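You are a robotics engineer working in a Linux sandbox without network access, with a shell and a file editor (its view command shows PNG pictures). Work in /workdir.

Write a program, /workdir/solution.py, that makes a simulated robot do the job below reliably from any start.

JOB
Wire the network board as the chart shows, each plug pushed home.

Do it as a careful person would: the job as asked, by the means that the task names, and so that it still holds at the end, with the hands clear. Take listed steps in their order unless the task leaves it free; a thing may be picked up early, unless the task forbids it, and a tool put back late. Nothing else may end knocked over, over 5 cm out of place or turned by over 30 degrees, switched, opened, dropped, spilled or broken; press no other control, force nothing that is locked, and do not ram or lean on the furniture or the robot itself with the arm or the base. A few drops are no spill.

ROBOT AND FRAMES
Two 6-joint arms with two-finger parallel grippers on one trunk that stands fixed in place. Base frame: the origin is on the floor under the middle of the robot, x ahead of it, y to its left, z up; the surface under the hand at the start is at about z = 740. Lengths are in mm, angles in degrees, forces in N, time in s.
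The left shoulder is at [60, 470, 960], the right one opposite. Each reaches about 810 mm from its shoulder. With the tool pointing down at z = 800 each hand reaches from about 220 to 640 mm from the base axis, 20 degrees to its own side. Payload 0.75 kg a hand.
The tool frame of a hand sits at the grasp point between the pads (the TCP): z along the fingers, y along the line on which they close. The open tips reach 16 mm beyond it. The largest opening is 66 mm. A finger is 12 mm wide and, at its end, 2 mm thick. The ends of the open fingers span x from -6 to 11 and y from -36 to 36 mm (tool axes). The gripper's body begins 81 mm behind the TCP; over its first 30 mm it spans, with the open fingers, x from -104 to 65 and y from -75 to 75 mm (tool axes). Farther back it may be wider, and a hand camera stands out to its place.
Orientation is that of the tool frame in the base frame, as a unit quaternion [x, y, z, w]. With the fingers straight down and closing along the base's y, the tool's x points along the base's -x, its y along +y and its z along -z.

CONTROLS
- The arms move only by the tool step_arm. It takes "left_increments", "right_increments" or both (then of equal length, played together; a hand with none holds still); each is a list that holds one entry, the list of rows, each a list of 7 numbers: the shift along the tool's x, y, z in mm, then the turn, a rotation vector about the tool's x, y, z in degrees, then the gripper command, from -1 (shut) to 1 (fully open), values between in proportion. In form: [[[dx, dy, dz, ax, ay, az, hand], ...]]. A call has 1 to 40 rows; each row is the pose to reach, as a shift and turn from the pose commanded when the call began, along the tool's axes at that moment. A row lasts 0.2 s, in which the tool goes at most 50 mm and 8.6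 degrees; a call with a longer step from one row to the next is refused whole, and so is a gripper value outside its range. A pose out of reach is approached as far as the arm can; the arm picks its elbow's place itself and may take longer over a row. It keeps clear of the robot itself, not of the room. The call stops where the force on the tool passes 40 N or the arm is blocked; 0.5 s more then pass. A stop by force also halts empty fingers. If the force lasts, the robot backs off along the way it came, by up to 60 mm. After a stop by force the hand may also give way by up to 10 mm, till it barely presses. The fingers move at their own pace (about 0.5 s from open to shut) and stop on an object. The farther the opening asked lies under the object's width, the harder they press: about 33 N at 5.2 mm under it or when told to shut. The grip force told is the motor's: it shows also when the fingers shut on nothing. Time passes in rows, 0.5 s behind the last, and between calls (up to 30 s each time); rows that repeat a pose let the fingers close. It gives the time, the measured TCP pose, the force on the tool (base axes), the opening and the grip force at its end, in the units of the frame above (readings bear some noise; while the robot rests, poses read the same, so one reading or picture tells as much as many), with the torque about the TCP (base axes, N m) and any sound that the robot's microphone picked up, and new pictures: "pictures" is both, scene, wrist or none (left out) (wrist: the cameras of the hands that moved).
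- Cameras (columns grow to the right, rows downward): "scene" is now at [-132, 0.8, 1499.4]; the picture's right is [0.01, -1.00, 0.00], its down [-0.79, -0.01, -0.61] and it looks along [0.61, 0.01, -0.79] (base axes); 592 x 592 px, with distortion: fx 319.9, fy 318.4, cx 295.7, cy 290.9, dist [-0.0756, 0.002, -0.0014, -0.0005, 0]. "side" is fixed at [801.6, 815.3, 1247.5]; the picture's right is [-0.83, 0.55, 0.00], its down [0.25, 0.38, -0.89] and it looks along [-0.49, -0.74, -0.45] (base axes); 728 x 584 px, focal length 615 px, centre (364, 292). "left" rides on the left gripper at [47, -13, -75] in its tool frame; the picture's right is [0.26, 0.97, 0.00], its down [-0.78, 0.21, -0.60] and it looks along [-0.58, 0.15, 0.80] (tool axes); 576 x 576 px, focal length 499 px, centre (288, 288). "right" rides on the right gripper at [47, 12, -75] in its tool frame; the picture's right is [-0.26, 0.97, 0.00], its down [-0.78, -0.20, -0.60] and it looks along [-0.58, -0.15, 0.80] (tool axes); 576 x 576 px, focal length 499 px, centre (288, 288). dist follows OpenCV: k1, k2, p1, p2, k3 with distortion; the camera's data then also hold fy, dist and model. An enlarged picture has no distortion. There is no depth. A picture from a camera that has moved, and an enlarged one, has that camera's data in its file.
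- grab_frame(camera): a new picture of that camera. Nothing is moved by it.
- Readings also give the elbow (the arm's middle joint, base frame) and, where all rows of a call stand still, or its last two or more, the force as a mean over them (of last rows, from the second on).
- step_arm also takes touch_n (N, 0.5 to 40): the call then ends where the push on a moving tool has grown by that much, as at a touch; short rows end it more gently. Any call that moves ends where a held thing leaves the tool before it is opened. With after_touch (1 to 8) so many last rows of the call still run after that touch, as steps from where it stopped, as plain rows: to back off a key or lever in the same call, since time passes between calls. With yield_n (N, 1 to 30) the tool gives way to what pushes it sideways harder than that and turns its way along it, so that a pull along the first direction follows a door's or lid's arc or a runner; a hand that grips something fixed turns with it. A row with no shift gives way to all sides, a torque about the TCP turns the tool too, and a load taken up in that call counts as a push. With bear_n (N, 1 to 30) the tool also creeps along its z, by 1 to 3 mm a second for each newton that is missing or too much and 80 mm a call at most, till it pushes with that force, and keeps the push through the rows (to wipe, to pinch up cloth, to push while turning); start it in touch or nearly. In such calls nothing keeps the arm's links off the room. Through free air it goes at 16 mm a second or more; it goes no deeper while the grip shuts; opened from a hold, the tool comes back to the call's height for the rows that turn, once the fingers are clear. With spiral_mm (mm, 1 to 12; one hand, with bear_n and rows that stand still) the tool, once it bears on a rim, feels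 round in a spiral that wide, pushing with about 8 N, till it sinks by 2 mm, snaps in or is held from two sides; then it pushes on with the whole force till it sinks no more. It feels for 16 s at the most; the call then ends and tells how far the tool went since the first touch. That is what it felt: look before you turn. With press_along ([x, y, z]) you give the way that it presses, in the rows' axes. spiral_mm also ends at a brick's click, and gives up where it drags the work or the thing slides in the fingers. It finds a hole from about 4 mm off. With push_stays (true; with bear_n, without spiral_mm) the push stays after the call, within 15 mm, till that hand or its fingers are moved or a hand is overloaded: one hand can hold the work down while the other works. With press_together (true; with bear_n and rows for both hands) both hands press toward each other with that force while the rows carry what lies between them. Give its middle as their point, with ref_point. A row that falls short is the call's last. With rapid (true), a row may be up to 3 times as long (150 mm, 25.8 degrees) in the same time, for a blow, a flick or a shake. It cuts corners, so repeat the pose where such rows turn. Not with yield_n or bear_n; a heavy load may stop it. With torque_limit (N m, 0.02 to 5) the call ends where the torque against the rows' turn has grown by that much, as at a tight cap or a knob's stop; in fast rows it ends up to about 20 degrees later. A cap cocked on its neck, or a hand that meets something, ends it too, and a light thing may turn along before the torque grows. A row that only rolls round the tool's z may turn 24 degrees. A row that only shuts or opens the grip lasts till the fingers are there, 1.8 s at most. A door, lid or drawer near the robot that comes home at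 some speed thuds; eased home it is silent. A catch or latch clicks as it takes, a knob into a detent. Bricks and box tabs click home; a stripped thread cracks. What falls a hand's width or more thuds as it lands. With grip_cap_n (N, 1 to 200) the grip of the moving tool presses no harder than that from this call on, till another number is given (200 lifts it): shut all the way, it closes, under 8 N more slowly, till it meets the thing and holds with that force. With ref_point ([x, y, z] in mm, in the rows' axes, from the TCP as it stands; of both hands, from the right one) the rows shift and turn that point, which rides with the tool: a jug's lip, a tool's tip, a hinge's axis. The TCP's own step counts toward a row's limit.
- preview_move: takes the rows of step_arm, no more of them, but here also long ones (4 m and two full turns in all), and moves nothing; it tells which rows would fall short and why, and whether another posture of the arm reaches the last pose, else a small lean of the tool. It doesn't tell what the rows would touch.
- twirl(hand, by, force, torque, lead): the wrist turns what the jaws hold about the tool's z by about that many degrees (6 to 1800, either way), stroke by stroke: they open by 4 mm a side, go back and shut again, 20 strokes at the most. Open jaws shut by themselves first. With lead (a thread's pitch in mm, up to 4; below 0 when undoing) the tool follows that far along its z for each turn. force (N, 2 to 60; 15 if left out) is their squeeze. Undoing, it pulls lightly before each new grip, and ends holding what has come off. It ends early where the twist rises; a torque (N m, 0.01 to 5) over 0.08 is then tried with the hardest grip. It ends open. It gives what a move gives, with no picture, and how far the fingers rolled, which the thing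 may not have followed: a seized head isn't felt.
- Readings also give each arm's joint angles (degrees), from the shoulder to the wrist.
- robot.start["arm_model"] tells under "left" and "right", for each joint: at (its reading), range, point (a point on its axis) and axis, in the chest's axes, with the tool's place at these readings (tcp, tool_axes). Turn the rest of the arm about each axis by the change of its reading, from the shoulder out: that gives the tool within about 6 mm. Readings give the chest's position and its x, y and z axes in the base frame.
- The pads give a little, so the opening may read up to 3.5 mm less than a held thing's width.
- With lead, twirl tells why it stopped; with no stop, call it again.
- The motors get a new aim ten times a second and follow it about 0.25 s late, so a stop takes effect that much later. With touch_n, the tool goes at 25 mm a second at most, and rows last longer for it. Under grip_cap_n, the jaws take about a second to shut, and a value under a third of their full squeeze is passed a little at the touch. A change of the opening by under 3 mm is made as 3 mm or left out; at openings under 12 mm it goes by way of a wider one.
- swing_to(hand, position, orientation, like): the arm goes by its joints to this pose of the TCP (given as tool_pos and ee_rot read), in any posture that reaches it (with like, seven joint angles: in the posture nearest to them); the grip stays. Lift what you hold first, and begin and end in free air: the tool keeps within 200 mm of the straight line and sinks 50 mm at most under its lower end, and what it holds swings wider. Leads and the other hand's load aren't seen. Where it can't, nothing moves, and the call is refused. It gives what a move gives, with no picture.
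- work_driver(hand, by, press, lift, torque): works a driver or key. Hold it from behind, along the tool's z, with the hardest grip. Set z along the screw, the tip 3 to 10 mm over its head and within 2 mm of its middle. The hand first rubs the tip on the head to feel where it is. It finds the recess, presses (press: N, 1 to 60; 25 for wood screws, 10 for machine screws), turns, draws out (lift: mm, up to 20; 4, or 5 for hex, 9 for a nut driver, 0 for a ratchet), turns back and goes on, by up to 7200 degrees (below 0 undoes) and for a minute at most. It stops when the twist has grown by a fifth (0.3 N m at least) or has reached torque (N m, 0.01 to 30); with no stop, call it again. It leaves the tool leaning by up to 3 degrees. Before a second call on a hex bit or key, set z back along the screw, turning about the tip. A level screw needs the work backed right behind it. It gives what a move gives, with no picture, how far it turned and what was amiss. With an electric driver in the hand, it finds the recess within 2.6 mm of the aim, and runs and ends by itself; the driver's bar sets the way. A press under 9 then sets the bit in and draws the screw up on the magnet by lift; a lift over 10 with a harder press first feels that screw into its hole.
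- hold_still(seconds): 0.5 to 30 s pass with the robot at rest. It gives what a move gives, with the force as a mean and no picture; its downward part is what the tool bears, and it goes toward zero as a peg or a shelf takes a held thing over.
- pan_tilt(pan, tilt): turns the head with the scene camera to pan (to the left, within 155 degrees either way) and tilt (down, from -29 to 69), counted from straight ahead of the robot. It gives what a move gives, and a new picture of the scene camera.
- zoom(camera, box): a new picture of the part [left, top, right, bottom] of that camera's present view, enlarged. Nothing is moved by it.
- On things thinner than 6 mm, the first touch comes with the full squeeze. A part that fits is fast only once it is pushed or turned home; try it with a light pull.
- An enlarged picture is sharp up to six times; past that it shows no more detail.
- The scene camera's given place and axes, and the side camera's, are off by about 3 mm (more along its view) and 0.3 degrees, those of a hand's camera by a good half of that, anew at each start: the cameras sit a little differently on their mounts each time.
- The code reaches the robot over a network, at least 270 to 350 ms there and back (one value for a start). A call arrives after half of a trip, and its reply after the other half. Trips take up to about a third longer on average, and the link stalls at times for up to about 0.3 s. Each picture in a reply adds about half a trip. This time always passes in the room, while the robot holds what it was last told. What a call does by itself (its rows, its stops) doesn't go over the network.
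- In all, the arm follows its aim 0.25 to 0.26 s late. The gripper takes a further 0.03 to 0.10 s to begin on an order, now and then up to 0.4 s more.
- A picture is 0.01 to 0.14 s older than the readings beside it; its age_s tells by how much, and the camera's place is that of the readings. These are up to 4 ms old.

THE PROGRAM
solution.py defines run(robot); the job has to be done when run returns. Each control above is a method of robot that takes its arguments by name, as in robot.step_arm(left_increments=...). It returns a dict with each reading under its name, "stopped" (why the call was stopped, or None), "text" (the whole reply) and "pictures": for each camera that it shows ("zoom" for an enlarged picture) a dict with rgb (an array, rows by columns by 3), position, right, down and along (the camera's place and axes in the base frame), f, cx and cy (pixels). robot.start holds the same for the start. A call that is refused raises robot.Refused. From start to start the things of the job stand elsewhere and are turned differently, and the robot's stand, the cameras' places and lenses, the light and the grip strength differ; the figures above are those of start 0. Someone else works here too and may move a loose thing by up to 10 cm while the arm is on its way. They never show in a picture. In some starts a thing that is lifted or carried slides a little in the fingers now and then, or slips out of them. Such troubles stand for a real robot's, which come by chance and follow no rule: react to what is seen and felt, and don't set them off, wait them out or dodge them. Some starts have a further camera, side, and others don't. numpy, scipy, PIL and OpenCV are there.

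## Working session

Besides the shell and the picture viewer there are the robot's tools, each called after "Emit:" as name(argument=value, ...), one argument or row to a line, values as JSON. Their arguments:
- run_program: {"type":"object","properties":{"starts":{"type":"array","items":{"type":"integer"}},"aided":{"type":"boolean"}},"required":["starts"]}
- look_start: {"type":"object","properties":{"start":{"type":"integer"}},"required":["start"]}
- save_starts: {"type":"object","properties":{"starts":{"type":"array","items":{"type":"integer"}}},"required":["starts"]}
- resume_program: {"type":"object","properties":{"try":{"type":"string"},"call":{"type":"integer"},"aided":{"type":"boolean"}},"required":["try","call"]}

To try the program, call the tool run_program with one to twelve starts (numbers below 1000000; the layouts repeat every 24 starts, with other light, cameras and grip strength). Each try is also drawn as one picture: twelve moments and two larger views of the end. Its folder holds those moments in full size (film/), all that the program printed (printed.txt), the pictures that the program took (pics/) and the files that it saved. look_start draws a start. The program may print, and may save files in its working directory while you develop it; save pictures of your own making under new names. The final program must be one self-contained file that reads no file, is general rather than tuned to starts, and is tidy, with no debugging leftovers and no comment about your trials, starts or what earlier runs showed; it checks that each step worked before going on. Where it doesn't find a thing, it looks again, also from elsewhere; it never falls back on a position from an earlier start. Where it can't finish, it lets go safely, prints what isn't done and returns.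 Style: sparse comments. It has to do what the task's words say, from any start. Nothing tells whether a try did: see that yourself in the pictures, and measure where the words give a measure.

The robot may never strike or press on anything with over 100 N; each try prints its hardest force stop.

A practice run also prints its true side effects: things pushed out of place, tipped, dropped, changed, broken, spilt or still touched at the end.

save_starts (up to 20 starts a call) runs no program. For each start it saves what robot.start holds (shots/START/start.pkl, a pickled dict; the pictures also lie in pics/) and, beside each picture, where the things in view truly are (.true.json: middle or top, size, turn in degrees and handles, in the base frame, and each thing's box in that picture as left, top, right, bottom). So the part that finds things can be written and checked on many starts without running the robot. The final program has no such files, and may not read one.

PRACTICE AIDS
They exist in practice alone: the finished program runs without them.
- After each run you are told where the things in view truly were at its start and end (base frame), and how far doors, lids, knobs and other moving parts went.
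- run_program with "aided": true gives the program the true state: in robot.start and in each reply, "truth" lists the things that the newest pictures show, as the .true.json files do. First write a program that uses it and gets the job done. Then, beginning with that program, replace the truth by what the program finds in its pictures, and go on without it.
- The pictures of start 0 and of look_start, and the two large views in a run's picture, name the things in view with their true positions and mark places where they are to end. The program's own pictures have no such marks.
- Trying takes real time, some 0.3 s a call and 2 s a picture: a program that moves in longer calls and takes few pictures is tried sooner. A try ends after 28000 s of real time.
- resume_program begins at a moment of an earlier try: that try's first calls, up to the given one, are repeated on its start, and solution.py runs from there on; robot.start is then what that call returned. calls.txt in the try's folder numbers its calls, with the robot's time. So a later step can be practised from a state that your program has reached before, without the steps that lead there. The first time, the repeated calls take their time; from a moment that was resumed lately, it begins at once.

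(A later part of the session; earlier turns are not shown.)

```bash
cd /workdir; cat src/a_geom.py src/b_models.py
```

```text
"""Wires the network board: finds the leads, then plugs each end in under the hand cameras' guidance."""
from collections import Counter
from functools import partial
from itertools import product

import cv2
import numpy as np
from scipy import ndimage
from scipy.optimize import least_squares
from scipy.spatial import cKDTree
from scipy.spatial.transform import Rotation

TABLE_Z = 740.0


# ---------------------------------------------------------------- geometry

def rigid(axes=np.eye(3), at=(0, 0, 0)):
    pose = np.eye(4)
    pose[:3, :3], pose[:3, 3] = axes, at
    return pose


def shift(x=0.0, y=0.0, z=0.0):
    return rigid(at=(x, y, z))


def turn(x=0.0, y=0.0, z=0.0):
    return rigid(cv2.Rodrigues(np.radians([x, y, z]))[0])


def twist(six):
    """The pose given by a shift (mm) and a rotation vector (degrees)."""
    return shift(*six[:3]) @ turn(*six[3:])


def untwist(pose):
    return np.r_[pose[:3, 3], Rotation.from_matrix(pose[:3, :3]).as_rotvec(degrees=True)]


def inverse(pose):
    return rigid(pose[:3, :3].T, -pose[:3, :3].T @ pose[:3, 3])


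def carry(pose, points):
    return np.asarray(points, float) @ pose[:3, :3].T + pose[:3, 3]


def norm(vectors):
    return np.linalg.norm(vectors, axis=-1)


def unit(vectors):
    return vectors / (norm(vectors)[..., None] + 1e-12)


def wrap(angle):
    return (angle + 180) % 360 - 180


def heading(direction):
    return np.degrees(np.arctan2(direction[1], direction[0]))


def sample(image, pixels):
    """The image at fractional (column, row) places; zero outside it."""
    flat = np.asarray(pixels, np.float32).reshape(-1, 2)
    rows = np.pad(flat, ((0, 1024 - len(flat) % 1024), (0, 0))).reshape(-1, 1024, 2)
    values = cv2.remap(image, rows, None, cv2.INTER_LINEAR).reshape(-1, *image.shape[2:])
    return values[:len(flat)].reshape(np.shape(pixels)[:-1] + image.shape[2:])


# ---------------------------------------------------------------- fitting edge models to pictures

class View:
    """A picture with its pinhole camera; `free` marks the pixels that the gripper does not cover."""

    def __init__(self, picture):
        self.rgb = cv2.GaussianBlur(np.asarray(picture["rgb"], np.float32), (0, 0), 0.7)
        self.focal = np.array([picture["f"], picture.get("fy", picture["f"])])
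        self.centre = np.array([picture["cx"], picture["cy"]]) - 0.5
        u, _, v = np.linalg.svd(np.array([picture[k] for k in ("right", "down", "along")], float).T)
        self.pose = rigid(u @ v, picture["position"])
        self.free = np.zeros(self.rgb.shape[:2], np.float32)
        self.free[2:-2, 2:-2] = 1

    def pixels(self, points):
        """Where points in the camera's own frame show."""
        depth = points[..., 2:]
        return np.where(depth > 10, points[..., :2] / np.maximum(depth, 10) * self.focal + self.centre, -1e4)

    def project(self, points):
        return self.pixels(carry(inverse(self.pose), points))

    def shows(self, pixels):
        return sample(self.free, pixels) > 0.99

    def hide(self, outline):
        cv2.fillPoly(self.free, [np.int32(outline)], 0)
        cv2.polylines(self.free, [np.int32(outline)], True, 0, 6)


class Edges:
    """Points on edges with their tangents. Seen along the tangent, the picture is brighter on the left
    where sign is 1 and darker where it is -1; 0 stands for either. Weight 0 is for coarse search only."""

    def __init__(self, rows):
        self.rows = np.asarray(rows, float).reshape(-1, 9)
        self.points, self.tangents = self.rows[:, :3], self.rows[:, 3:6]
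        self.sign, self.weight, self.part = self.rows[:, 6:].T

    def only(self, keep):
        return Edges(self.rows[keep])

    def seen(self, view, in_camera):
        at = view.pixels(carry(in_camera, self.points))
        way = unit(view.pixels(carry(in_camera, self.points + 0.1 * self.tangents)) - at)
        return at, np.stack([way[:, 1], -way[:, 0]], -1)


def edge_line(start, end, step, sign, weight, part=-1):
    start, end = np.array(start, float), np.array(end, float)
    count = max(2, int(norm(end - start) / step))
    return [[*(start + (end - start) * t), *unit(end - start), sign, weight, part]
            for t in np.linspace(0, 1, count + 2)[1:-1]]


def find_edges(view, edges, in_camera, reach):
    """For each model point, the best step in the picture within reach across the edge."""
    at, normal = edges.seen(view, in_camera)
    steps = np.arange(-reach - 1.5, reach + 1.51, 0.5)
    line = at[:, None] + normal[:, None] * steps[:, None]
    colour = sample(view.rgb, line)
    change = colour[:, 4:] - colour[:, :-4]
    rise = np.where(edges.sign[:, None] == 0, norm(change) / 1.73, change.mean(2) * edges.sign[:, None])
    free = view.shows(line)
    before, here, after = rise[:, :-2], rise[:, 1:-1], rise[:, 2:]
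    peaks = (here >= before) & (here >= after) & free[:, :-6] & free[:, 6:] & (here > 4)
    merit = np.where(peaks, np.sqrt(np.abs(here)) * np.exp(-0.5 * (steps[3:-3] / reach) ** 2), 0)
    pick = np.arange(len(at)), merit.argmax(1)
    fine = 0.25 * (before[pick] - after[pick]) / np.minimum(before[pick] - 2 * here[pick] + after[pick], -1e-6)
    offset = steps[3:-3][pick[1]] + np.clip(fine, -0.5, 0.5)
    return at + normal * offset[:, None], normal, merit[pick] > 0, view.shows(at)


class Fit:
    """Robust fit of parameters x, so that the model at place(x) lies on the edges of one or more views.
    model(view, in_camera) gives the edges; spread is the prior's width round zero."""

    def __init__(self, views, model, place, spread, start=None, reaches=(6, 4, 3, 2, 2), noise=1.0):
        spread = np.asarray(spread, float)
        x = np.zeros(len(spread)) if start is None else np.array(start, float)
        for reach in reaches:
            matches, parts, hits = [], [], []
            for view in views:
                to_camera = inverse(view.pose)
                edges = model(view, to_camera @ place(x))
                edges = edges.only(edges.weight > 0)
                at, normal, found, shown = find_edges(view, edges, to_camera @ place(x), reach)
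                found &= shown
                matches.append((view, to_camera, edges.only(found), at[found], normal[found]))
                parts.append(edges.part[shown])
                hits.append(found[shown])

            def misses(x):
                pose = place(x)
                return np.concatenate([((view.pixels(carry(to_camera @ pose, edges.points)) - at) * normal).sum(1)
                                       for view, to_camera, edges, at, normal in matches])

            trust = np.concatenate([m[2].weight for m in matches]) / noise
            for _ in range(3):
                miss = misses(x)
                slope = np.stack([(misses(x + 0.01 * e) - miss) / 0.01 for e in np.eye(len(x))], 1)
                weight = trust ** 2 / (1 + (miss / (0.3 * reach)) ** 2) ** 2
                self.certainty = slope.T @ (slope * weight[:, None])
                x -= np.linalg.solve(self.certainty + np.diag(spread ** -2),
                                     slope.T @ (weight * miss) + x / spread ** 2)
        self.x, self.pose = x, place(x)
        self.part, self.hit = np.concatenate(parts), np.concatenate(hits)
        self.hit[self.hit.copy()] = np.abs(misses(x)) < 0.5 * reaches[-1]

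    def support(self, *parts):
        """The share of these parts' visible edge points that the picture bears out."""
        chosen = np.isin(self.part, parts) if parts else np.ones(len(self.hit), bool)
        return self.hit[chosen].sum() / max(chosen.sum(), 1)


def gradients(view, blur):
    """Unit-like gradient of brightness, and the structure tensor of colour for edges of either sign."""
    colour = np.log(cv2.GaussianBlur(view.rgb, (0, 0), blur) + 15)
    gx, gy = (cv2.Sobel(colour, -1, *order) / 8 for order in ((1, 0), (0, 1)))
    free = cv2.erode(view.free, np.ones((5, 5)))
    power = (gx ** 2 + gy ** 2).mean(2) + (0.025 / blur) ** 2
    signed = [g.mean(2) / np.sqrt(power) for g in (gx, gy)]
    unsigned = [(gx * gx - gy * gy).mean(2) / power, 2 * (gx * gy).mean(2) / power]
    return np.stack(signed + unsigned) * free


def slide(view, field, edges, in_camera, reach, step=2):
    """The shift in the picture that best lays the edges on the gradient field, and its score."""
    at, normal = edges.seen(view, in_camera)
    field, reach = field[:, ::step, ::step], int(reach / step)
    at = np.rint(at / step).astype(int)
    near = ((at >= -reach) & (at < np.array(field.shape[:0:-1]) + reach)).all(1)
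    padded = np.pad(field, ((0, 0), (2 * reach, 2 * reach), (2 * reach, 2 * reach)))
    score = np.zeros((2 * reach + 1, 2 * reach + 1), np.float32)
    for (col, row), (a, b), sign in zip(at[near] + reach, normal[near].tolist(), edges.sign[near].tolist()):
        patch = padded[:, row:row + 2 * reach + 1, col:col + 2 * reach + 1]
        if sign:
            score += sign * a * patch[0] + sign * b * patch[1]
        else:
            score += 0.7 * (a * a - b * b) * patch[2] + 1.4 * a * b * patch[3]
    row, col = np.unravel_index(score.argmax(), score.shape)
    return float(score.max()), (np.array([col, row]) - reach) * step


# ---------------------------------------------------------------- the board
# Board frame: origin on the table below the socket faces, x into the sockets, y to the left, z up.

SOCKET_Z = 32.2
SOCKET_Y = (293, 250, 177, 136, 95, 53, -18, -60, -102, -172, -216, -289)
NETWORK_SOCKETS = (1, 2, 4, 5, 9, 11)
DARK_SOCKETS = (2, 3, 4, 5, 9, 10)
BOXES = (  # left, right, height, depth, and the vents' front, back, left, right
    (320, 220, 60.0, 114.2, 51.9, 103.7, 306, 234),
    (204, 24, 58.0, 123.6, 47.9, 113.4, 179, 49),
    (10, -130, 56.0, 98.9, 50.6, 88.4, -10, -110),
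    (-144, -244, 79.6, 119.1, 45.7, 109.1, -158, -230),
    (-257, -321, 52.0, 71.2, 51.0, 60.6, -267, -313))


def board_edges():
    rows = []
    for socket, y in enumerate(SOCKET_Y):
        frame_sign = -1 if socket in DARK_SOCKETS else 1
        if socket in NETWORK_SOCKETS:
            for a, b, z, sign in ((6.5, 4.5, SOCKET_Z, 1), (9.55, 8.6, SOCKET_Z + 0.26, frame_sign)):
                corners = [(0, y + a, z + b), (0, y - a, z + b), (0, y - a, z - b), (0, y + a, z - b)]
                for k in range(4):
                    rows += edge_line(corners[k - 1], corners[k], 2.2 * b / 4.5, sign, 1, socket)
        else:
            for radius, sign in ((3.2, 1), (6.55, frame_sign)):
                rows += [[0, y + radius * np.cos(t), SOCKET_Z + radius * np.sin(t), 0, -np.sin(t), np.cos(t),
                          sign, 1, socket] for t in np.arange(16) * np.pi / 8]
    rows += edge_line((-1, 335, 2.2), (-1, -335, 2.2), 7.5, 1, 0.5)
    for y in (335, -335):
        rows += edge_line((60, y, 13.6), (0, y, 13.6), 7.5, 0, 0.3)
    for left, right, height, depth, front, back, vent_left, vent_right in BOXES:
        rows += edge_line((depth, left, height - 0.6), (depth, right, height - 0.6), 8, 0, 0.5)
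        rows += edge_line((front, vent_left, height), (front, vent_right, height), 12, -1, 0.3)
        rows += edge_line((back, vent_left, height), (back, vent_right, height), 12, 1, 0.3)
        rows += edge_line((0.7, left, height - 0.7), (0.7, right, height - 0.7), 8, 0, 0)
        for y in (left, right):
            rows += edge_line((0, y, 14), (0, y, height), 7.5, 0, 0)
            rows += edge_line((0, y, height), (depth, y, height), 13, 0, 0)
    return Edges(rows)


BOARD = board_edges()


def board_pose(place):
    return shift(place[0], place[1], TABLE_Z + 2) @ turn(z=place[2])


def socket_pose(board, socket):
    return board @ shift(0, SOCKET_Y[socket], SOCKET_Z)


def search(view, field, edges, in_camera, rolls, depths, reach):
    """Coarse search over the camera's roll, distance and aim; gives the model's best pose in the camera."""
    tries = [turn(z=roll) @ shift(z=depth) @ in_camera for roll in rolls for depth in depths]
    found = [slide(view, field, edges, pose, reach) for pose in tries]
    best = int(np.argmax([score for score, _ in found]))
    across, down = np.degrees(found[best][1] / view.focal)
    return turn(-down, across) @ tries[best]


# ---------------------------------------------------------------- the fingers

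FINGER = np.array([(12.85, 13.24, -9.0), (8.47, 0.14, 16.11), (-1.65, -0.13, 15.42), (-14.16, 3.38, -19.0)])


def finger_outlines(opening):
    return [(side, (FINGER + (0, opening / 2, 0)) * (1, side, 1)) for side in (1, -1)]


def finger_edges(opening):
    return Edges([row for side, line in finger_outlines(opening) for start, end in zip(line, line[1:])
                  for row in edge_line(start, end, 1.5, -side, 1)])


def hide_fingers(view, tool, opening):
    for _, line in finger_outlines(opening):
        outer, back, front, inner = view.project(carry(tool, line))
        view.hide([back + 3000 * unit(outer - back), back, front, front + 3000 * unit(inner - front)])


# ---------------------------------------------------------------- the plugs
# Plug frame: origin in the middle of the shoulder where the nose leaves the body, x along the nose, z up.

def ring(x, radius):
    return [(x, radius * np.cos(t), radius * np.sin(t)) for t in np.arange(40) * np.pi / 20]


def oblong(x, half_y, half_z):
    return [(x, a * half_y, b * half_z) for a in (1, -1) for b in (1, -1)]


def rounded_box(length, half_y, half_z, radius):
    octant = unit(np.array([(a, b, 4.0 - a - b) for a in range(5) for b in range(5 - a)]))
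    corner = np.array([length / 2, half_y, half_z]) + radius * (octant - 1)
    return np.concatenate([corner * (a, b, c) for a in (1, -1) for b in (1, -1) for c in (1, -1)]) - (length / 2, 0, 0)


NOSE, BODY, BOOT = range(3)


class Shape:
    """A plug as three convex solids, one behind the other."""

    def __init__(self, nose, body, boot):
        self.solids = [np.array(solid, float) for solid in (nose, body, boot)]
        self.nose = self.solids[NOSE][:, 0].max()
        self.body, self.tail = -self.solids[BODY][:, 0].min(), -self.solids[BOOT][:, 0].min()
        self.width, self.height = 2 * self.solids[BODY][:, 1:].max(0)

    def hulls(self, view, in_camera):
        for solid in self.solids:
            pixels = np.float32(view.pixels(carry(in_camera, solid)))
            order = cv2.convexHull(pixels, returnPoints=False)[:, 0]
            yield solid[order], pixels[order]

    def edges(self, view, in_camera):
        """The visible outlines of the three solids."""
        hulls = list(self.hulls(view, in_camera))
        from_behind = inverse(in_camera)[0, 3] < 0
        hidden_by = ((BODY,), (BOOT,), (BODY,)) if from_behind else ((), (NOSE, BOOT), (BODY,))
        rows = []
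        for part, (corners, pixels) in enumerate(hulls):
            sides = np.roll(corners, -1, 0) - corners
            ends = np.r_[0, np.cumsum(norm(np.roll(pixels, -1, 0) - pixels))]
            places = np.interp(np.arange(2, min(ends[-1], 1500), 4.0), ends, np.arange(len(ends)))
            side = places.astype(int)
            points = corners[side] + sides[side] * (places - side)[:, None]
            for point, tangent, pixel in zip(points, unit(sides[side]), view.pixels(carry(in_camera, points)).tolist()):
                if all(cv2.pointPolygonTest(hulls[other][1], pixel, True) < -2 for other in hidden_by[part]):
                    rows.append([*point, *tangent, 0, 1, part])
        return Edges(rows)


NETWORK = Shape(oblong(0, 4, 6.1) + oblong(10, 4, 6.1) + oblong(12, 3.2, 5.2), rounded_box(24, 6.5, 7.5, 1.6),
                ring(-24, 4.3) + ring(-36, 2.8))
POWER = Shape(ring(0, 2.75) + ring(7.7, 2.75) + ring(9.5, 1.65), ring(0, 5.45) + ring(-23.4, 5.45),
              ring(-23.4, 4.45) + ring(-35.8, 2.4))
```

```bash
cd /workdir; cat src/c_arm.py src/d_plan.py
```

```text
# ---------------------------------------------------------------- the arms

JOINTS = [0, 1, 3, 4, 5, 6]
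WRIST = shift(z=-200)
PLAY = np.array([0.28, 0.5, 0.3, 0.1, 0.1, 0.08])  # degrees by which friction makes each joint trail
GIVE = np.array([0.78, 0.25, 0.215, 1.1, 0.5, 1.0])  # degrees per newton metre
STRAIGHT = 12  # a wrist bent by fewer degrees may leave this zone turned either way
OFFSET_SPREAD = np.array([1.2, 0.8, 0.9, 3.5, 1.8, 2.5])


class Setback(Exception):
    """A step did not work; it may be tried again."""


def aim(yaw, pitch):
    """The hand pointing down, then leaning forward by pitch toward the heading yaw."""
    return turn(z=yaw) @ turn(y=180 - pitch)


class Arm:
    """One arm. Poses are where the hand truly is: the readings corrected by the rig's joint offsets."""

    def __init__(self, rig, side):
        self.rig, self.side = rig, side
        self.outward = 1 if side == "left" else -1
        self.slot = slice(0, 6) if side == "left" else slice(6, 12)
        model = rig.now["arm_model"][side]
        self.chest = rigid(np.array(rig.now["chest axes"]).T, rig.now["chest position"])
        self.zero, self.limits, self.points, self.axes = (
            np.array(model[key], float)[JOINTS] for key in ("at", "range", "point", "axis"))
        self.tip = rigid(Rotation.from_matrix(np.array(model["tool_axes"]).T).as_matrix(), model["tcp"])
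        self.shoulder = carry(self.chest, self.points[0])
        self.command, self.lead, self.grip, self.load = self.reading, np.zeros(6), 1.0, None
        self.mount = inverse(self.reading) @ View(rig.now["pictures"][side]).pose

    def read(self, name):
        return np.array(self.rig.now[f"{self.side}_{name}"], float)

    @property
    def reading(self):
        return rigid(Rotation.from_quat(self.read("ee_rot")).as_matrix(), self.read("tool_pos"))

    @property
    def other(self):
        return self.rig.right if self.side == "left" else self.rig.left

    @property
    def offsets(self):
        return self.rig.state[self.slot]

    @property
    def joints(self):
        return self.solve(self.reading, self.read("joint angles")[JOINTS]) + self.offsets

    @property
    def pose(self):
        return self.chain(self.joints)[0]

    def chain(self, joints):
        """The tool's pose, and each joint's axis and a point on it."""
        pose, axes, points = self.chest, [], []
        for axis, point, angle in zip(self.axes, self.points, joints - self.zero):
            axes.append(pose[:3, :3] @ axis)
            points.append(carry(pose, point))
            spin = cv2.Rodrigues(axis * np.radians(angle))[0]
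            pose = pose @ rigid(spin, point - spin @ point)
        return pose @ self.tip, np.array(axes), np.array(points)

    def radial(self, pose):
        """The level line from the shoulder to the wrist."""
        return ((pose @ WRIST)[:3, 3] - self.shoulder) * (1, 1, 0)

    def spare(self, pose):
        """About how much farther the arm could reach."""
        return 590 - norm((pose @ WRIST)[..., :3, 3] - self.shoulder)

    def solve(self, pose, joints):
        """The joint angles nearest to the given ones that reach the pose, as far as it can be reached."""
        joints = np.array(joints, float)
        for _ in range(25):
            now, axes, points = self.chain(joints)
            wrist = (now @ WRIST)[:3, 3]
            miss = np.r_[(pose @ WRIST)[:3, 3] - wrist, 5 * untwist(pose @ inverse(now))[3:]]
            if norm(miss) < 0.05:
                break
            slope = np.vstack([np.radians(np.cross(axes, wrist - points)).T, 5 * axes.T])
            step = np.linalg.solve(slope.T @ slope + 0.01 * np.eye(6), slope.T @ miss).reshape(2, 3)
            joints += (step / np.maximum(1, norm(step) / 40)[:, None]).ravel()
            joints[2] = np.clip(joints[2], 20, 175)
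        return joints

    def posture(self, pose):
        """The joint angles for a pose, with the wrist turned the easier way; None if out of reach."""
        joints = self.solve(pose, (30, 10, 110, 0, 50, 30))
        ways = [wrap(joints), wrap(joints * (1, 1, 1, 1, -1, 1) + (0, 0, 0, 180, 0, 180))]
        ways = [way for way in ways if (way > self.limits[:, 0] + 6).all() and (way < self.limits[:, 1] - 6).all()]
        if not ways or joints[1] < -30 or norm(untwist(inverse(pose) @ self.chain(joints)[0])) > 1:
            return None
        return min(ways, key=lambda way: abs(way[3]) + 0.3 * abs(way[5]))

    def path(self, start, goal, pace):
        """Joint angles, row by row, that ease the tool along a line, bent outward where the arm would fold up."""
        ends = [self.chain(joints)[0] for joints in (start, goal)]
        here, there = (pose[:3, 3] for pose in ends)
        least = min(330, *(norm(self.radial(pose)) for pose in ends))
        count = int(np.ceil(1.6 * max(norm(there - here) / pace, norm(goal - start) / 8, 0.1)))
        rows = []
        for share in (1 - np.cos(np.linspace(0, np.pi, count + 1)[1:])) / 2:
            joints = start + share * (goal - start)
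            for _ in range(4):
                pose, axes, points = self.chain(joints)
                slope = np.radians(np.cross(axes, pose[:3, 3] - points))[:3]
                miss = here + share * (there - here) - pose[:3, 3]
                radial = self.radial(shift(*miss) @ pose)
                miss += unit(radial) * max(0, least - norm(radial))
                joints[:3] += np.linalg.solve(slope @ slope.T + 0.3 * np.eye(3), slope @ miss)
            rows.append(joints)
        return rows

    def send(self, commands, look=False, rest=0, **options):
        """Plays commanded poses as rows, split as finely and into as many calls as the robot asks."""
        poses = [self.command]
        for command in commands:
            last = poses[-1]
            step = untwist(inverse(last) @ command)
            count = int(max(norm(step[:3]) / 45, norm(step[3:]) / 8)) + 1
            poses += [last @ twist(step * (k + 1) / count) for k in range(count)]
        poses = poses[1:] + poses[-1:] * rest
        while poses:
            batch, poses = poses[:40], poses[40:]
            if look and not poses:
                options["pictures"] = "wrist"
            self.rig.play({self: batch}, **options)
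        return self.view(self.rig.now["pictures"][self.side]) if look else None

    def swing(self, joints):
        """A short move by the joints."""
        pose = self.chain(joints - self.offsets)[0]
        self.rig.call("swing_to", hand=self.side, position=pose[:3, 3].tolist(),
                      orientation=Rotation.from_matrix(pose[:3, :3]).as_quat().tolist(),
                      like=np.insert(joints - self.offsets, 2, 0).tolist())
        self.command = pose
        self.rig.check()

    def follow(self, path, afresh=False, **options):
        """Moves along joint angles, leading each joint by its play in the way that it is going."""
        last = self.joints
        bias = self.solve(self.command, last - self.offsets) + self.offsets - last - self.lead
        commands = []
        for row, joints in enumerate(path):
            self.lead, last = np.clip(self.lead + 5 * (joints - last), -PLAY, PLAY), joints
            kept = 1 - (row + 1) / len(path) if afresh else 1
            commands.append(self.chain(joints - self.offsets + self.lead + kept * bias)[0])
        return self.send(commands, **options)

    def glide(self, pose, pace=8.0, **options):
        """A short move that keeps the arm's posture."""
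        start = self.joints
        return self.follow(self.path(start, self.solve(pose, start), pace), **options)

    def travel(self, *poses, pace=35.0, **options):
        """A long move through free air, by way of these poses; it swings across the straight wrist."""
        path = [self.joints]
        for pose in poses:
            goal = self.posture(pose)
            if goal is None:
                raise Setback(f"the {self.side} arm cannot reach {pose[:3, 3].round()}")
            path += self.path(path[-1], goal, pace)
        rows = []
        for last, joints in zip(path, path[1:]):
            if abs(last[4]) < STRAIGHT and (abs(joints[4]) >= STRAIGHT or joints is path[-1]):
                self.follow(rows, afresh=True)
                self.swing(joints)
                rows = []
            elif abs(last[4]) >= STRAIGHT:
                rows.append(joints)
        return self.follow(rows, afresh=True, **options)

    def rise(self, height, **options):
        return self.glide(shift(z=height) @ self.pose, pace=15, afresh=True, **options)

        self.load = None
        self.grip = float(np.clip(opening / 33 - 1, -1, 1))

    def jaws(self, opening, rest=3, **options):
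        self.set_grip(opening)
        return self.send([], rest=rest, **options)

    def view(self, picture):
        view, pose = View(picture), self.pose
        view.pose = pose @ self.mount
        hide_fingers(view, pose, self.read("opening"))
        return view

    def find_mount(self):
        """Finds from the fingers' outline where the camera sits on the hand."""
        view = View(self.rig.now["pictures"][self.side])
        view.pose, edges = np.eye(4), finger_edges(self.read("opening"))
        field, in_camera = gradients(view, 2), inverse(self.mount)
        rough = search(view, field, edges, in_camera, [0], range(-6, 7, 2), 40)
        start = np.r_[carry(in_camera, FINGER[1]) - carry(rough, FINGER[1]), 0, 0, 0]
        fit = Fit([view], lambda *_: edges, lambda x: inverse(twist(x)) @ in_camera,
                  [1.6] * 3 + [0.17] * 3, start, (12, 8, 6, 4, 3, 2))
        if fit.support() > 0.7:
            self.mount = inverse(fit.pose)
        return fit.support() > 0.7


class Rig:
    """The robot, with a Kalman filter over both arms' joint offsets and the board's place and heading."""

    def __init__(self, robot):
        self.robot, self.now, self.snaps = robot, robot.start, 0
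        self.state = np.zeros(15)
        self.cover = np.diag(np.r_[OFFSET_SPREAD, OFFSET_SPREAD, 6, 6, 0.5] ** 2)
        self.arms = self.left, self.right = Arm(self, "left"), Arm(self, "right")

    def call(self, control, **arguments):
        try:
            reply = getattr(self.robot, control)(**arguments)
        except self.robot.Refused as refusal:
            raise Setback(f"{control} was refused: {refusal}") from refusal
        if "left_tool_pos" in reply:
            self.now = reply
        self.snaps += sum(line.startswith("heard") and "snap" in line for line in reply["text"].splitlines())
        return reply

    def play(self, commands, **options):
        """One call with the commanded poses of one arm or both."""
        for arm, poses in commands.items():
            rows = [[*untwist(inverse(arm.command) @ pose).tolist(), arm.grip] for pose in poses]
            options[f"{arm.side}_increments"] = [rows]
        self.call("step_arm", **options)
        for arm, poses in commands.items():
            arm.command = poses[-1]
        self.check()

    def check(self):
        """After a stop, both arms are commanded to where they stand."""
        if self.now["stopped"] or "out of reach" in self.now["text"]:
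            for arm in self.arms:
                arm.command = arm.reading
            raise Setback(self.now["stopped"] or "a pose was out of reach")

    @property
    def board(self):
        return board_pose(self.state[12:])

    def sight_board(self, arm, view, wide=False, least=0.45):
        """Fits the board in a hand's picture and, if the fit is sound, learns from it."""
        readings = arm.joints - arm.offsets

        def in_camera(change):
            state = self.state + change[:15]
            hand = arm.chain(readings + state[arm.slot])[0] @ twist(change[15:])
            return inverse(hand @ arm.mount) @ board_pose(state[12:])

        expected = in_camera(np.zeros(21))
        slope = np.stack([untwist(in_camera(0.01 * e) @ inverse(expected)) / 0.01 for e in np.eye(21)], 1)
        drift = np.r_[np.zeros(12), 0.2, 0.2, 0.03, 0.3, 0.3, 0.3, 0.2, 0.2, 0.2]
        drift[arm.slot] = 0.06 * OFFSET_SPREAD
        cover = np.pad(self.cover, (0, 6)) + np.diag(drift ** 2)
        root = np.linalg.cholesky(slope @ cover @ slope.T)
        rough = expected
        if wide:
            field = gradients(view, 2)
            rough = search(view, field, BOARD, rough, np.arange(-7.5, 7.6, 1.5), range(-12, 13, 6), 80)
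            rough = search(view, field, BOARD, rough, (-1, 0, 1), (-4, 0, 4), 14)
        fit = Fit([view], lambda *_: BOARD, lambda x: view.pose @ twist(root @ x) @ expected, np.ones(6),
                  np.linalg.solve(root, untwist(rough @ inverse(expected))), (10, 8, 6, 4, 3, 2), noise=1.5)
        if fit.support() >= least:
            gain = np.linalg.solve(root, slope @ cover).T
            self.state = self.state + (gain @ fit.x)[:15]
            self.cover = (cover - gain @ (np.eye(6) - np.linalg.inv(fit.certainty + np.eye(6))) @ gain.T)[:15, :15]
            fit.pose = arm.pose @ arm.mount @ inverse(view.pose) @ fit.pose
        return fit


# ---------------------------------------------------------------- choosing grips

PICK_OPENING = 28
PUSH_PITCHES = (30, 35, 40, 45, 25)
REGRIP_PITCHES = (30, 20, 10, 40)
TOW_PITCHES = (30, 40, 20, 10, 0, -15, -30)
FINGERTIP = shift(8, 0, 16)
PLATE = np.array([[(-500, -900, 790), (180, 900, 829)]])
BASKET = np.array([[(5, 350, -50), (300, 700, 80)]])
BOARD_BLOCKS = np.array([[(-1, -335, -50), (139, 335, 14)], [(105, 24, -50), (139, 204, 150)]]
                        + [[(0, right, -50), (depth, left, height)] for left, right, height, depth, *_ in BOXES])


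def hand_points(opening):
    fingers = [(x, side * (opening / 2 + thick), z) for side in (1, -1) for z, thick, span in (
        (16, 2, (-2, 9)), (2, 8, (-7, 12)), (-12, 15, (-13, 15)), (-28, 22, (-21, 20)),
        (-45, 29, (-31, 0, 31)), (-60, 29, (-31, 0, 31))) for x in span]
    rail = [(x, y, z) for x in (-25, 28) for y in np.linspace(-76, 76, 9) for z in (-74, -100)]
    cameras = [(x, y, z) for y in (-25, 0, 25)
               for x, z in ((61, -78), (50, -72), (-118, -115), (-108, -96), (-75, -110), (-75, -140))]
    wrist = [(x, y, z) for x in (-30, 25) for y in (-30, 30) for z in (-130, -165, -200, -235)]
    return np.array(fingers + rail + cameras + wrist)


def gap_to(blocks, points):
    outside = np.maximum(blocks[:, 0] - points[:, None], points[:, None] - blocks[:, 1])
    return (norm(np.maximum(outside, 0)) + np.minimum(outside.max(-1), 0)).min()


def clearance(tool, opening, board):
    """How far the hand stays from the board, from what stands beside it and from the robot's own plate."""
    points = carry(tool, hand_points(opening))
    above_leads = points[hand_points(opening)[:, 2] < -50, 2].min() - TABLE_Z - 15
    return min(above_leads, gap_to(PLATE, points), gap_to(np.r_[BOARD_BLOCKS, BASKET], carry(inverse(board), points)))


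def hands_apart(tool, other):
    return cKDTree(carry(tool, hand_points(15))).query(carry(other, hand_points(15)))[0].min()


def level(pose, shape):
    """A plug's pose without its tilt and roll, the middle of its body kept in place."""
    return shift(*carry(pose, (-shape.body / 2, 0, 0))) @ turn(z=heading(pose[:3, 0])) @ shift(shape.body / 2)


def hold(shape, pitch, lean=0, depth=None):
    """The tool in the plug's frame; with no depth given, the fingertips go as deep as the table lets them."""
    if depth is None:
        tilt = np.radians(pitch)
        depth = (5.4 - abs(lean) / 10 - 5.3 * abs(np.sin(tilt))) / np.cos(tilt)
    return shift(-shape.body / 2 - 1) @ turn(x=lean) @ aim(0, pitch) @ shift(-3, 0, depth - 16)


def can_reach(arm, *tools):
    return all(arm.spare(tool) > -30 and arm.posture(tool) is not None for tool in tools)


def push_pose(arm, board, socket):
    """The plug's pose in the socket; a round one goes in rolled toward the shoulder if the arm is short of reach."""
    pose = socket_pose(board, socket)
    short = 25 - arm.spare(pose @ shift(30) @ hold(POWER, 30))
    return pose if socket in NETWORK_SOCKETS else pose @ turn(x=-arm.outward * np.clip(short / 2.2, 0, 26))


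def push_pitches(arm, shape, socket):
    """The pitches of the hand with which this arm can push a plug into the socket."""
    tools = {pitch: socket @ shift(30) @ hold(shape, pitch) for pitch in PUSH_PITCHES}
    return [pitch for pitch, tool in tools.items() if can_reach(arm, tool) and arm.posture(tool)[2] > 32]


def grips(arm, shape, pose, pitches):
    """The ways (cost, pitch, lean) in which this arm can take a plug off the table, best first."""
    found, pose = [], level(pose, shape)
    for rank, pitch in enumerate(pitches):
        for lean in (0, 8, -8, 16, -16, 24, -24):
            tool = pose @ hold(shape, pitch, lean)
            gap = clearance(tool, PICK_OPENING, arm.rig.board)
            if gap > 2 and can_reach(arm, tool, pose @ turn(x=lean) @ shift(-20, 0, 40) @ hold(shape, pitch)):
                _, _, elbow, _, wrist, _ = arm.posture(tool)
                cost = rank + abs(lean) / 4 + max(0, 10 - gap) + max(0, 15 - abs(wrist)) / 2 + max(0, 45 - elbow) / 2
                found.append((cost, pitch, lean))
                if gap > 10:
                    break
    return sorted(found)


def brace_pose(arm, socket, pusher):
    """Where this arm's fingertips press on a box, as near to the socket as the pushing hand allows."""
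    spots = [(45, y, height) for left, right, height, *_ in BOXES for y in np.arange(right + 22, left - 21, 10)]
    for spot in sorted(spots, key=lambda spot: abs(spot[1] - SOCKET_Y[socket])):
        point = carry(arm.rig.board, spot)
        yaw = heading(point - arm.shoulder)
        for pitch in (20, 30, 40):
            tool = shift(*point) @ aim(yaw, pitch) @ inverse(FINGERTIP)
            if ((spot[1] - SOCKET_Y[socket]) * arm.outward > 100 and can_reach(arm, tool)
                    and (arm.posture(tool)[[2, 4]] > (40, 15)).all() and hands_apart(tool, pusher) > 45
                    and clearance(shift(z=20) @ tool, 0, arm.rig.board) > 15):
                return tool
    return None


def find_pushers(rig, socket):
    """The arms that can push a plug into this socket while the other holds the board, with their pitches."""
    shape, pushers = NETWORK if socket in NETWORK_SOCKETS else POWER, {}
    for arm in sorted(rig.arms, key=lambda arm: norm(socket_pose(rig.board, socket)[:3, 3] - arm.shoulder)):
        target = push_pose(arm, rig.board, socket)
        pitches = push_pitches(arm, shape, target)
        if pitches and brace_pose(arm.other, socket, target @ hold(shape, pitches[0])) is not None:
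            pushers[arm] = pitches
    return pushers
```

```bash
cd /workdir; cat src/e_skills.py
```

```text
# ---------------------------------------------------------------- handling plugs

def park(arm):
    rest = shift(320, 430 * arm.outward, 1000) @ aim(0, 0)
    lift(arm, TABLE_Z + 125)
    if norm(untwist(inverse(rest) @ arm.pose)) > 30:
        arm.travel(rest, pace=45)


def touch_down(arm, tool):
    """Goes down to the pose, or till the hand touches something; tells whether it did."""
    try:
        arm.glide(tool, pace=3, touch_n=5)
    except Setback:
        return True
    return False


def settle(arm, tool, within, tries=3):
    for _ in range(tries):
        arm.glide(tool, pace=5)
        if norm(arm.pose[:3, 3] - tool[:3, 3]) < within or arm.read("force")[2] > 10:
            break


def locate(views, shape, guess, reach, spread, rolls=(0,), yaws=(0,)):
    """Fits a plug to hand pictures, starting within reach (pixels) of the guess in the last of them."""
    view, middle = views[-1], shift(-shape.body / 2)
    field, fits = gradients(view, 2), []
    for roll in rolls:
        def place(x):
            return guess @ middle @ twist(x) @ turn(x=roll) @ inverse(middle)

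        starts = []
        for yaw in yaws:
            in_camera = inverse(view.pose) @ place([0, 0, 0, 0, 0, yaw])
            score, moved = slide(view, field, shape.edges(view, in_camera), in_camera, reach)
            move = np.r_[moved / view.focal * (in_camera @ middle)[2, 3], 0] @ view.pose[:3, :3].T @ guess[:3, :3]
            starts.append((score, [*move, 0, 0, yaw]))
        fits.append(Fit(views, shape.edges, place, spread, max(starts)[1], (8, 6, 4, 3, 3), noise=2.5))
    best = max(fits, key=Fit.support)
    note('locate', cams=[v.pose for v in views], plug=best.pose, guess=guess, net=shape is NETWORK)  #D
    log('  locate', [round(f.support(), 2) for f in fits], [round(best.support(k), 2) for k in range(3)], len(best.hit), ypr(inverse(guess) @ best.pose))  #D
    return best


class Load:
    """A plug in an arm's fingers; `held` is its pose in the tool frame."""

    def __init__(self, arm, shape, pose):
        self.arm, self.shape, self.held = arm, shape, inverse(arm.pose) @ pose
        arm.load = self

    @property
    def pose(self):
        return self.arm.pose @ self.held

    @property
    def pitch(self):
        return np.degrees(np.arctan2(self.held[2, 0], -self.held[0, 0]))

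    @property
    def upright(self):
        """Whether the fingers hold it across the side that lies level in the socket."""
        return self.shape is POWER or 12.9 < self.arm.read("opening") < 14.8

    @property
    def roll(self):
        return 90 if self.shape is NETWORK and self.upright else 0

    def tool(self, pose):
        return pose @ inverse(self.held)

    def feel(self):
        if not self.shape.width - 2.6 < self.arm.read("opening") < self.shape.height - 0.2:
            raise Setback("the plug is not square in the fingers")

    def square(self):
        """Closing fingers centre the plug between them and turn it parallel to their pads."""
        middle = shift(-self.shape.body / 2)
        x, _, z = (self.held @ middle)[:3, 3]
        self.held = shift(x, 0, z) @ inverse(aim(0, self.pitch)) @ inverse(middle)

    def check(self, view):
        """Measures how the plug sits, allowing for a slip if need be, and masks it in the view."""
        self.feel()
        fit = locate([view], self.shape, self.pose, 6, [1, 0.3, 1, 0.3, 1, 0.3], [self.roll])
        slipped = locate([view], self.shape, self.pose, 30, [4, 0.3, 4, 0.3, 10, 0.3], [self.roll])
        if slipped.support() > fit.support() + 0.1:
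            fit = slipped
        if fit.support() < 0.35:
            raise Setback("the plug is not seen in the fingers")
        self.held = inverse(self.arm.pose) @ fit.pose @ turn(x=-self.roll)
        for _, outline in self.shape.hulls(view, inverse(view.pose) @ fit.pose):
            view.hide(outline)


def pick(arm, shape, pose, pitch, lean):
    def over(back, up):
        return level(pose, shape) @ turn(x=lean) @ shift(-back, 0, up) @ hold(shape, pitch)

    rolls = range(0, 180, 30) if shape is NETWORK else [0]
    arm.set_grip(PICK_OPENING + 8)
    views = [arm.travel(over(20, 100), over(20, 40), look=True, rest=1)]
    fit = locate(views, shape, pose, 60, [10, 10, 4, 10, 4, 12], rolls, (-12, 0, 12))
    if fit.support() < 0.45:
        raise Setback("the plug is not where it was seen")
    pose = level(fit.pose, shape)
    arm.set_grip(PICK_OPENING)
    views.append(arm.glide(over(2, 15), look=True, rest=1))
    fit = locate(views, shape, pose, 12, [3, 3, 4, 10, 5, 4], rolls)
    if fit.support() < 0.45:
        raise Setback("the plug has moved")
    pose = fit.pose
    settle(arm, over(0, 0), 1.0)
    arm.jaws(0, rest=4)
    load = Load(arm, shape, pose)
    load.square()
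    log('shut', arm.read('opening'), ypr(inverse(over(0, 0)) @ arm.pose), ypr(pose))  #D
    load.feel()
    load.check(arm.glide(over(0, 50), pace=12, afresh=True, look=True, rest=1))
    return load


def lift(arm, height):
    if arm.pose[2, 3] < height - 10:
        arm.rise(height - arm.pose[2, 3])


def put_down(arm, tool):
    """Carries what the hand holds to this pose and lets go of it."""
    lift(arm, TABLE_Z + 90)
    arm.travel(shift(z=75) @ tool, shift(z=14) @ tool, pace=25)
    settle(arm, shift(z=2) @ tool, 2.0, 2)
    arm.jaws(PICK_OPENING)
    arm.rise(60)


def take_cable(arm, tool):
    arm.set_grip(PICK_OPENING)
    arm.travel(shift(z=100) @ tool, shift(z=15) @ tool)
    touch_down(arm, shift(z=-12) @ tool)
    arm.jaws(0, rest=4)
    arm.rise(30)
    log('cable', arm.read('opening'))  #D
    if arm.read("opening") < 1:
        raise Setback("the fingers missed the cable")


def regrip(load, helper, pitch, way=1):
    """The other hand takes a network plug by its nose, turns it upright and hands it back."""
    arm, shape = load.arm, load.shape
    roll = 0 if load.upright else 90 * way
    meeting = shift(345, 40 * arm.outward, 880) @ turn(z=-110 * arm.outward)
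    by_nose = shift(18) @ aim(180, 90) @ shift(-3)
    lift(arm, TABLE_Z + 100)
    arm.travel(load.tool(meeting), pace=25)
    load.feel()
    pose = load.pose
    helper.set_grip(PICK_OPENING + 8)
    views = [helper.travel(pose @ shift(90, 0, 30) @ by_nose, pose @ shift(35) @ by_nose, look=True, rest=1)]
    pose = locate(views, shape, pose, 50, [5, 5, 5, 1, 2, 1.5], [load.roll]).pose @ turn(x=-load.roll)
    helper.set_grip(PICK_OPENING)
    views.append(helper.glide(pose @ shift(12) @ by_nose, look=True, rest=1))
    fit = locate(views, shape, pose, 12, [3, 3, 3, 1, 1, 1], [load.roll])
    if fit.support() < 0.35:
        raise Setback("the other hand does not see the plug")
    pose = fit.pose @ turn(x=-load.roll)
    settle(helper, pose @ by_nose, 1.0)
    between = pose @ inverse(load.pose)
    helper.jaws(0, rest=4)
    log('nose', helper.read('opening'), ypr(inverse(pose @ by_nose) @ helper.pose), arm.joints, helper.joints)  #D
    if helper.read("opening") < 4:
        raise Setback("the other hand missed the plug's nose")
    in_helper = inverse(helper.pose) @ between @ load.pose
    arm.jaws(PICK_OPENING + 8)
    steps = np.linspace(0, 1, 13)[1:]
    path = [helper.joints]
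    for share in (1 - np.cos(np.pi * steps)) / 2:
        path.append(helper.solve(pose @ turn(x=roll * share) @ inverse(in_helper), path[-1]))
    helper.follow(path[1:])
    pose = inverse(between) @ helper.pose @ in_helper @ turn(x=-roll)
    by_body = hold(shape, pitch, depth=10)
    views = [arm.glide(pose @ shift(-4, 0, 16) @ by_body, look=True, rest=1)]
    pose = locate(views, shape, pose, 30, [3, 3, 3, 2, 2, 2], [90]).pose @ turn(x=-90)
    views.append(arm.glide(pose @ by_body, look=True, rest=1))
    fit = locate(views, shape, pose, 8, [2, 2, 2, 2, 2, 2], [90])
    pose = fit.pose @ turn(x=-90)
    settle(arm, pose @ by_body, 1.2, 2)
    arm.jaws(0, rest=4)
    load = Load(arm, shape, pose)
    load.square()
    log('regrip', arm.read('opening'), ypr(inverse(pose @ by_body) @ arm.pose), helper.joints)  #D
    helper.jaws(PICK_OPENING)
    helper.glide(helper.pose @ shift(z=-70), pace=20, afresh=True)
    park(helper)
    load.feel()
    return load


class Press:
    """Presses by commanding each soft joint beyond where it stands, as far as its share of the force asks."""

    def __init__(self, arm, point):
        self.arm, self.joints = arm, arm.joints
        _, axes, points = arm.chain(self.joints)
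        self.levers = np.cross(axes, point - points) / 1000

    def command(self, force, joints=None):
        joints = self.joints if joints is None else joints
        return self.arm.chain(joints - self.arm.offsets + np.clip(GIVE * (self.levers @ force), -7, 7))[0]


def brace(arm, tool):
    """Sets the shut fingertips on a box, ready to hold the board."""
    arm.set_grip(0)
    arm.travel(shift(z=70) @ tool, shift(z=10) @ tool)
    if not touch_down(arm, shift(z=-25) @ tool):
        raise Setback("the box to lean on is not felt")
    log('brace', (arm.pose - tool)[:3, 3], carry(inverse(arm.rig.board), tool[:3, 3]), arm.joints)  #D
    return Press(arm, (arm.pose @ FINGERTIP)[:3, 3])


def line_up(load, socket):
    """Brings the plug's nose before the socket; gives the socket's pose as this hand sees it."""
    arm, rig = load.arm, load.arm.rig
    target = push_pose(arm, rig.board, socket)
    for gap, rise in ((30, 20), (10, 0), (4, 0)):
        view = arm.glide(load.tool(target @ shift(-load.shape.nose - gap, 0, rise)), look=True, rest=1)
        load.check(view)
        before = inverse(target) @ load.pose  #D
        fit = rig.sight_board(arm, view, wide=gap > 20)
        target = push_pose(arm, fit.pose, socket)
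        log('board', fit.support(), fit.support(socket), (fit.part == socket).sum(), ypr(before), ypr(inverse(target) @ load.pose))  #D
        note('ins', cam=arm.pose @ arm.mount, plug=load.pose @ turn(x=load.roll), board=fit.pose, net=load.shape is NETWORK)  #D
        if gap < 20 and fit.support(socket) < 0.4:
            raise Setback("the socket is not seen")
    settle(arm, load.tool(target @ shift(-load.shape.nose - 2)), 0.7, 4)
    return target


def push_home(load, target, holder):
    """Pushes harder and harder, against the other hand's pull, till the plug snaps in."""
    arm, rig, axis, snaps = load.arm, load.arm.rig, target[:3, 0], load.arm.rig.snaps
    arm.glide(load.tool(target @ shift(3 - load.shape.nose)), pace=2)
    holder.arm.send([holder.command((0, 0, -force)) for force in (6, 12, 18, 24)])
    pusher, trim = Press(arm, target[:3, 3]), np.zeros(3)

    def press(forces):
        joints = arm.solve(load.tool(target @ shift(min(depth, 1))), pusher.joints)
        rig.play({arm: [pusher.command(axis * force + trim * min(1, force / 10), joints) for force in forces],
                  holder.arm: [holder.command((0, 0, -26) - axis * 0.6 * min(force, 34)) for force in forces]})

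    depth = (inverse(target) @ load.pose)[0, 3]
    for force in (4, 8, 12, 15, 18, 21, 24, 26, 28, 30, 32, 34, 36, 38, 40):
        press([force - 2, force - 1, force, force, force])
        depth, felt = (inverse(target) @ load.pose)[0, 3], arm.read("mean force")
        log('push', force, ypr(inverse(target) @ load.pose), felt.round(), trim.round(), (holder.arm.pose - holder.arm.chain(holder.joints)[0])[:3, 3].round(1), holder.arm.read('mean force').round())  #D
        if rig.snaps > snaps or depth > 8 or (force >= 18 and depth < 1 - load.shape.nose):
            break
        trim = np.clip(trim + 0.3 * (felt - axis * (felt @ axis)), -6, 6)
    press(np.linspace(force, 0, 5)[1:])
    holder.arm.send([holder.command((0, 0, -force)) for force in (16, 8, 0)])


def insert(load, socket):
    """Puts the held plug into the socket and lets go of it once it has snapped in."""
    arm, helper, rig, snaps = load.arm, load.arm.other, load.arm.rig, load.arm.rig.snaps
    lift(arm, TABLE_Z + 90)
    for _ in range(2):
        target = push_pose(arm, rig.board, socket)
        view = arm.travel(load.tool(target @ shift(-70, 0, 45)), pace=25, look=True, rest=1)
        load.check(view)
        support = rig.sight_board(arm, view, wide=True).support()
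        log('first sight', support)  #D
        spot = brace_pose(helper, socket, load.tool(target))
        if support < 0.35 or spot is None:
            raise Setback("the board is not where it was seen")
        holder = brace(helper, spot)
        target = line_up(load, socket)
        try:
            push_home(load, target, holder)
        except Setback as stop:
            print(f"the push was cut short: {stop}")
        rig.cover[12:, 12:] += np.diag([9, 9, 0.5])
        if rig.snaps > snaps:
            arm.jaws(PICK_OPENING)
            arm.glide(shift(-15, 0, 40) @ arm.pose, afresh=True)
            helper.rise(30)
            return
        arm.glide(shift(*-35 * target[:3, 0]) @ arm.pose, pace=4, afresh=True)
        helper.rise(30)
    raise Setback("the plug did not snap in")


def let_go(rig):
    """Empties both hands, laying down a plug that is held, and takes them out of the way."""
    for arm in sorted(rig.arms, key=lambda arm: arm.load is not None):
        load = arm.load
        if load and arm.read("opening") > 2 and arm.pose[2, 3] > TABLE_Z + 30:
            arm.load = None
            spots = [load.tool(shift(x, y * arm.outward, TABLE_Z + 9) @ turn(z=yaw * arm.outward))
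                     for x in (310, 280) for y in (60, 120, 180) for yaw in (0, 40, -40)]
            for tool in [tool for tool in spots if can_reach(arm, tool, shift(z=75) @ tool)][:1]:
                put_down(arm, tool)
        if arm.grip == -1:
            arm.jaws(PICK_OPENING + 8)
        if hands_apart(arm.pose, arm.other.pose) < 60:
            arm.glide(arm.pose @ shift(z=-60), pace=15, afresh=True)
        park(arm)
```

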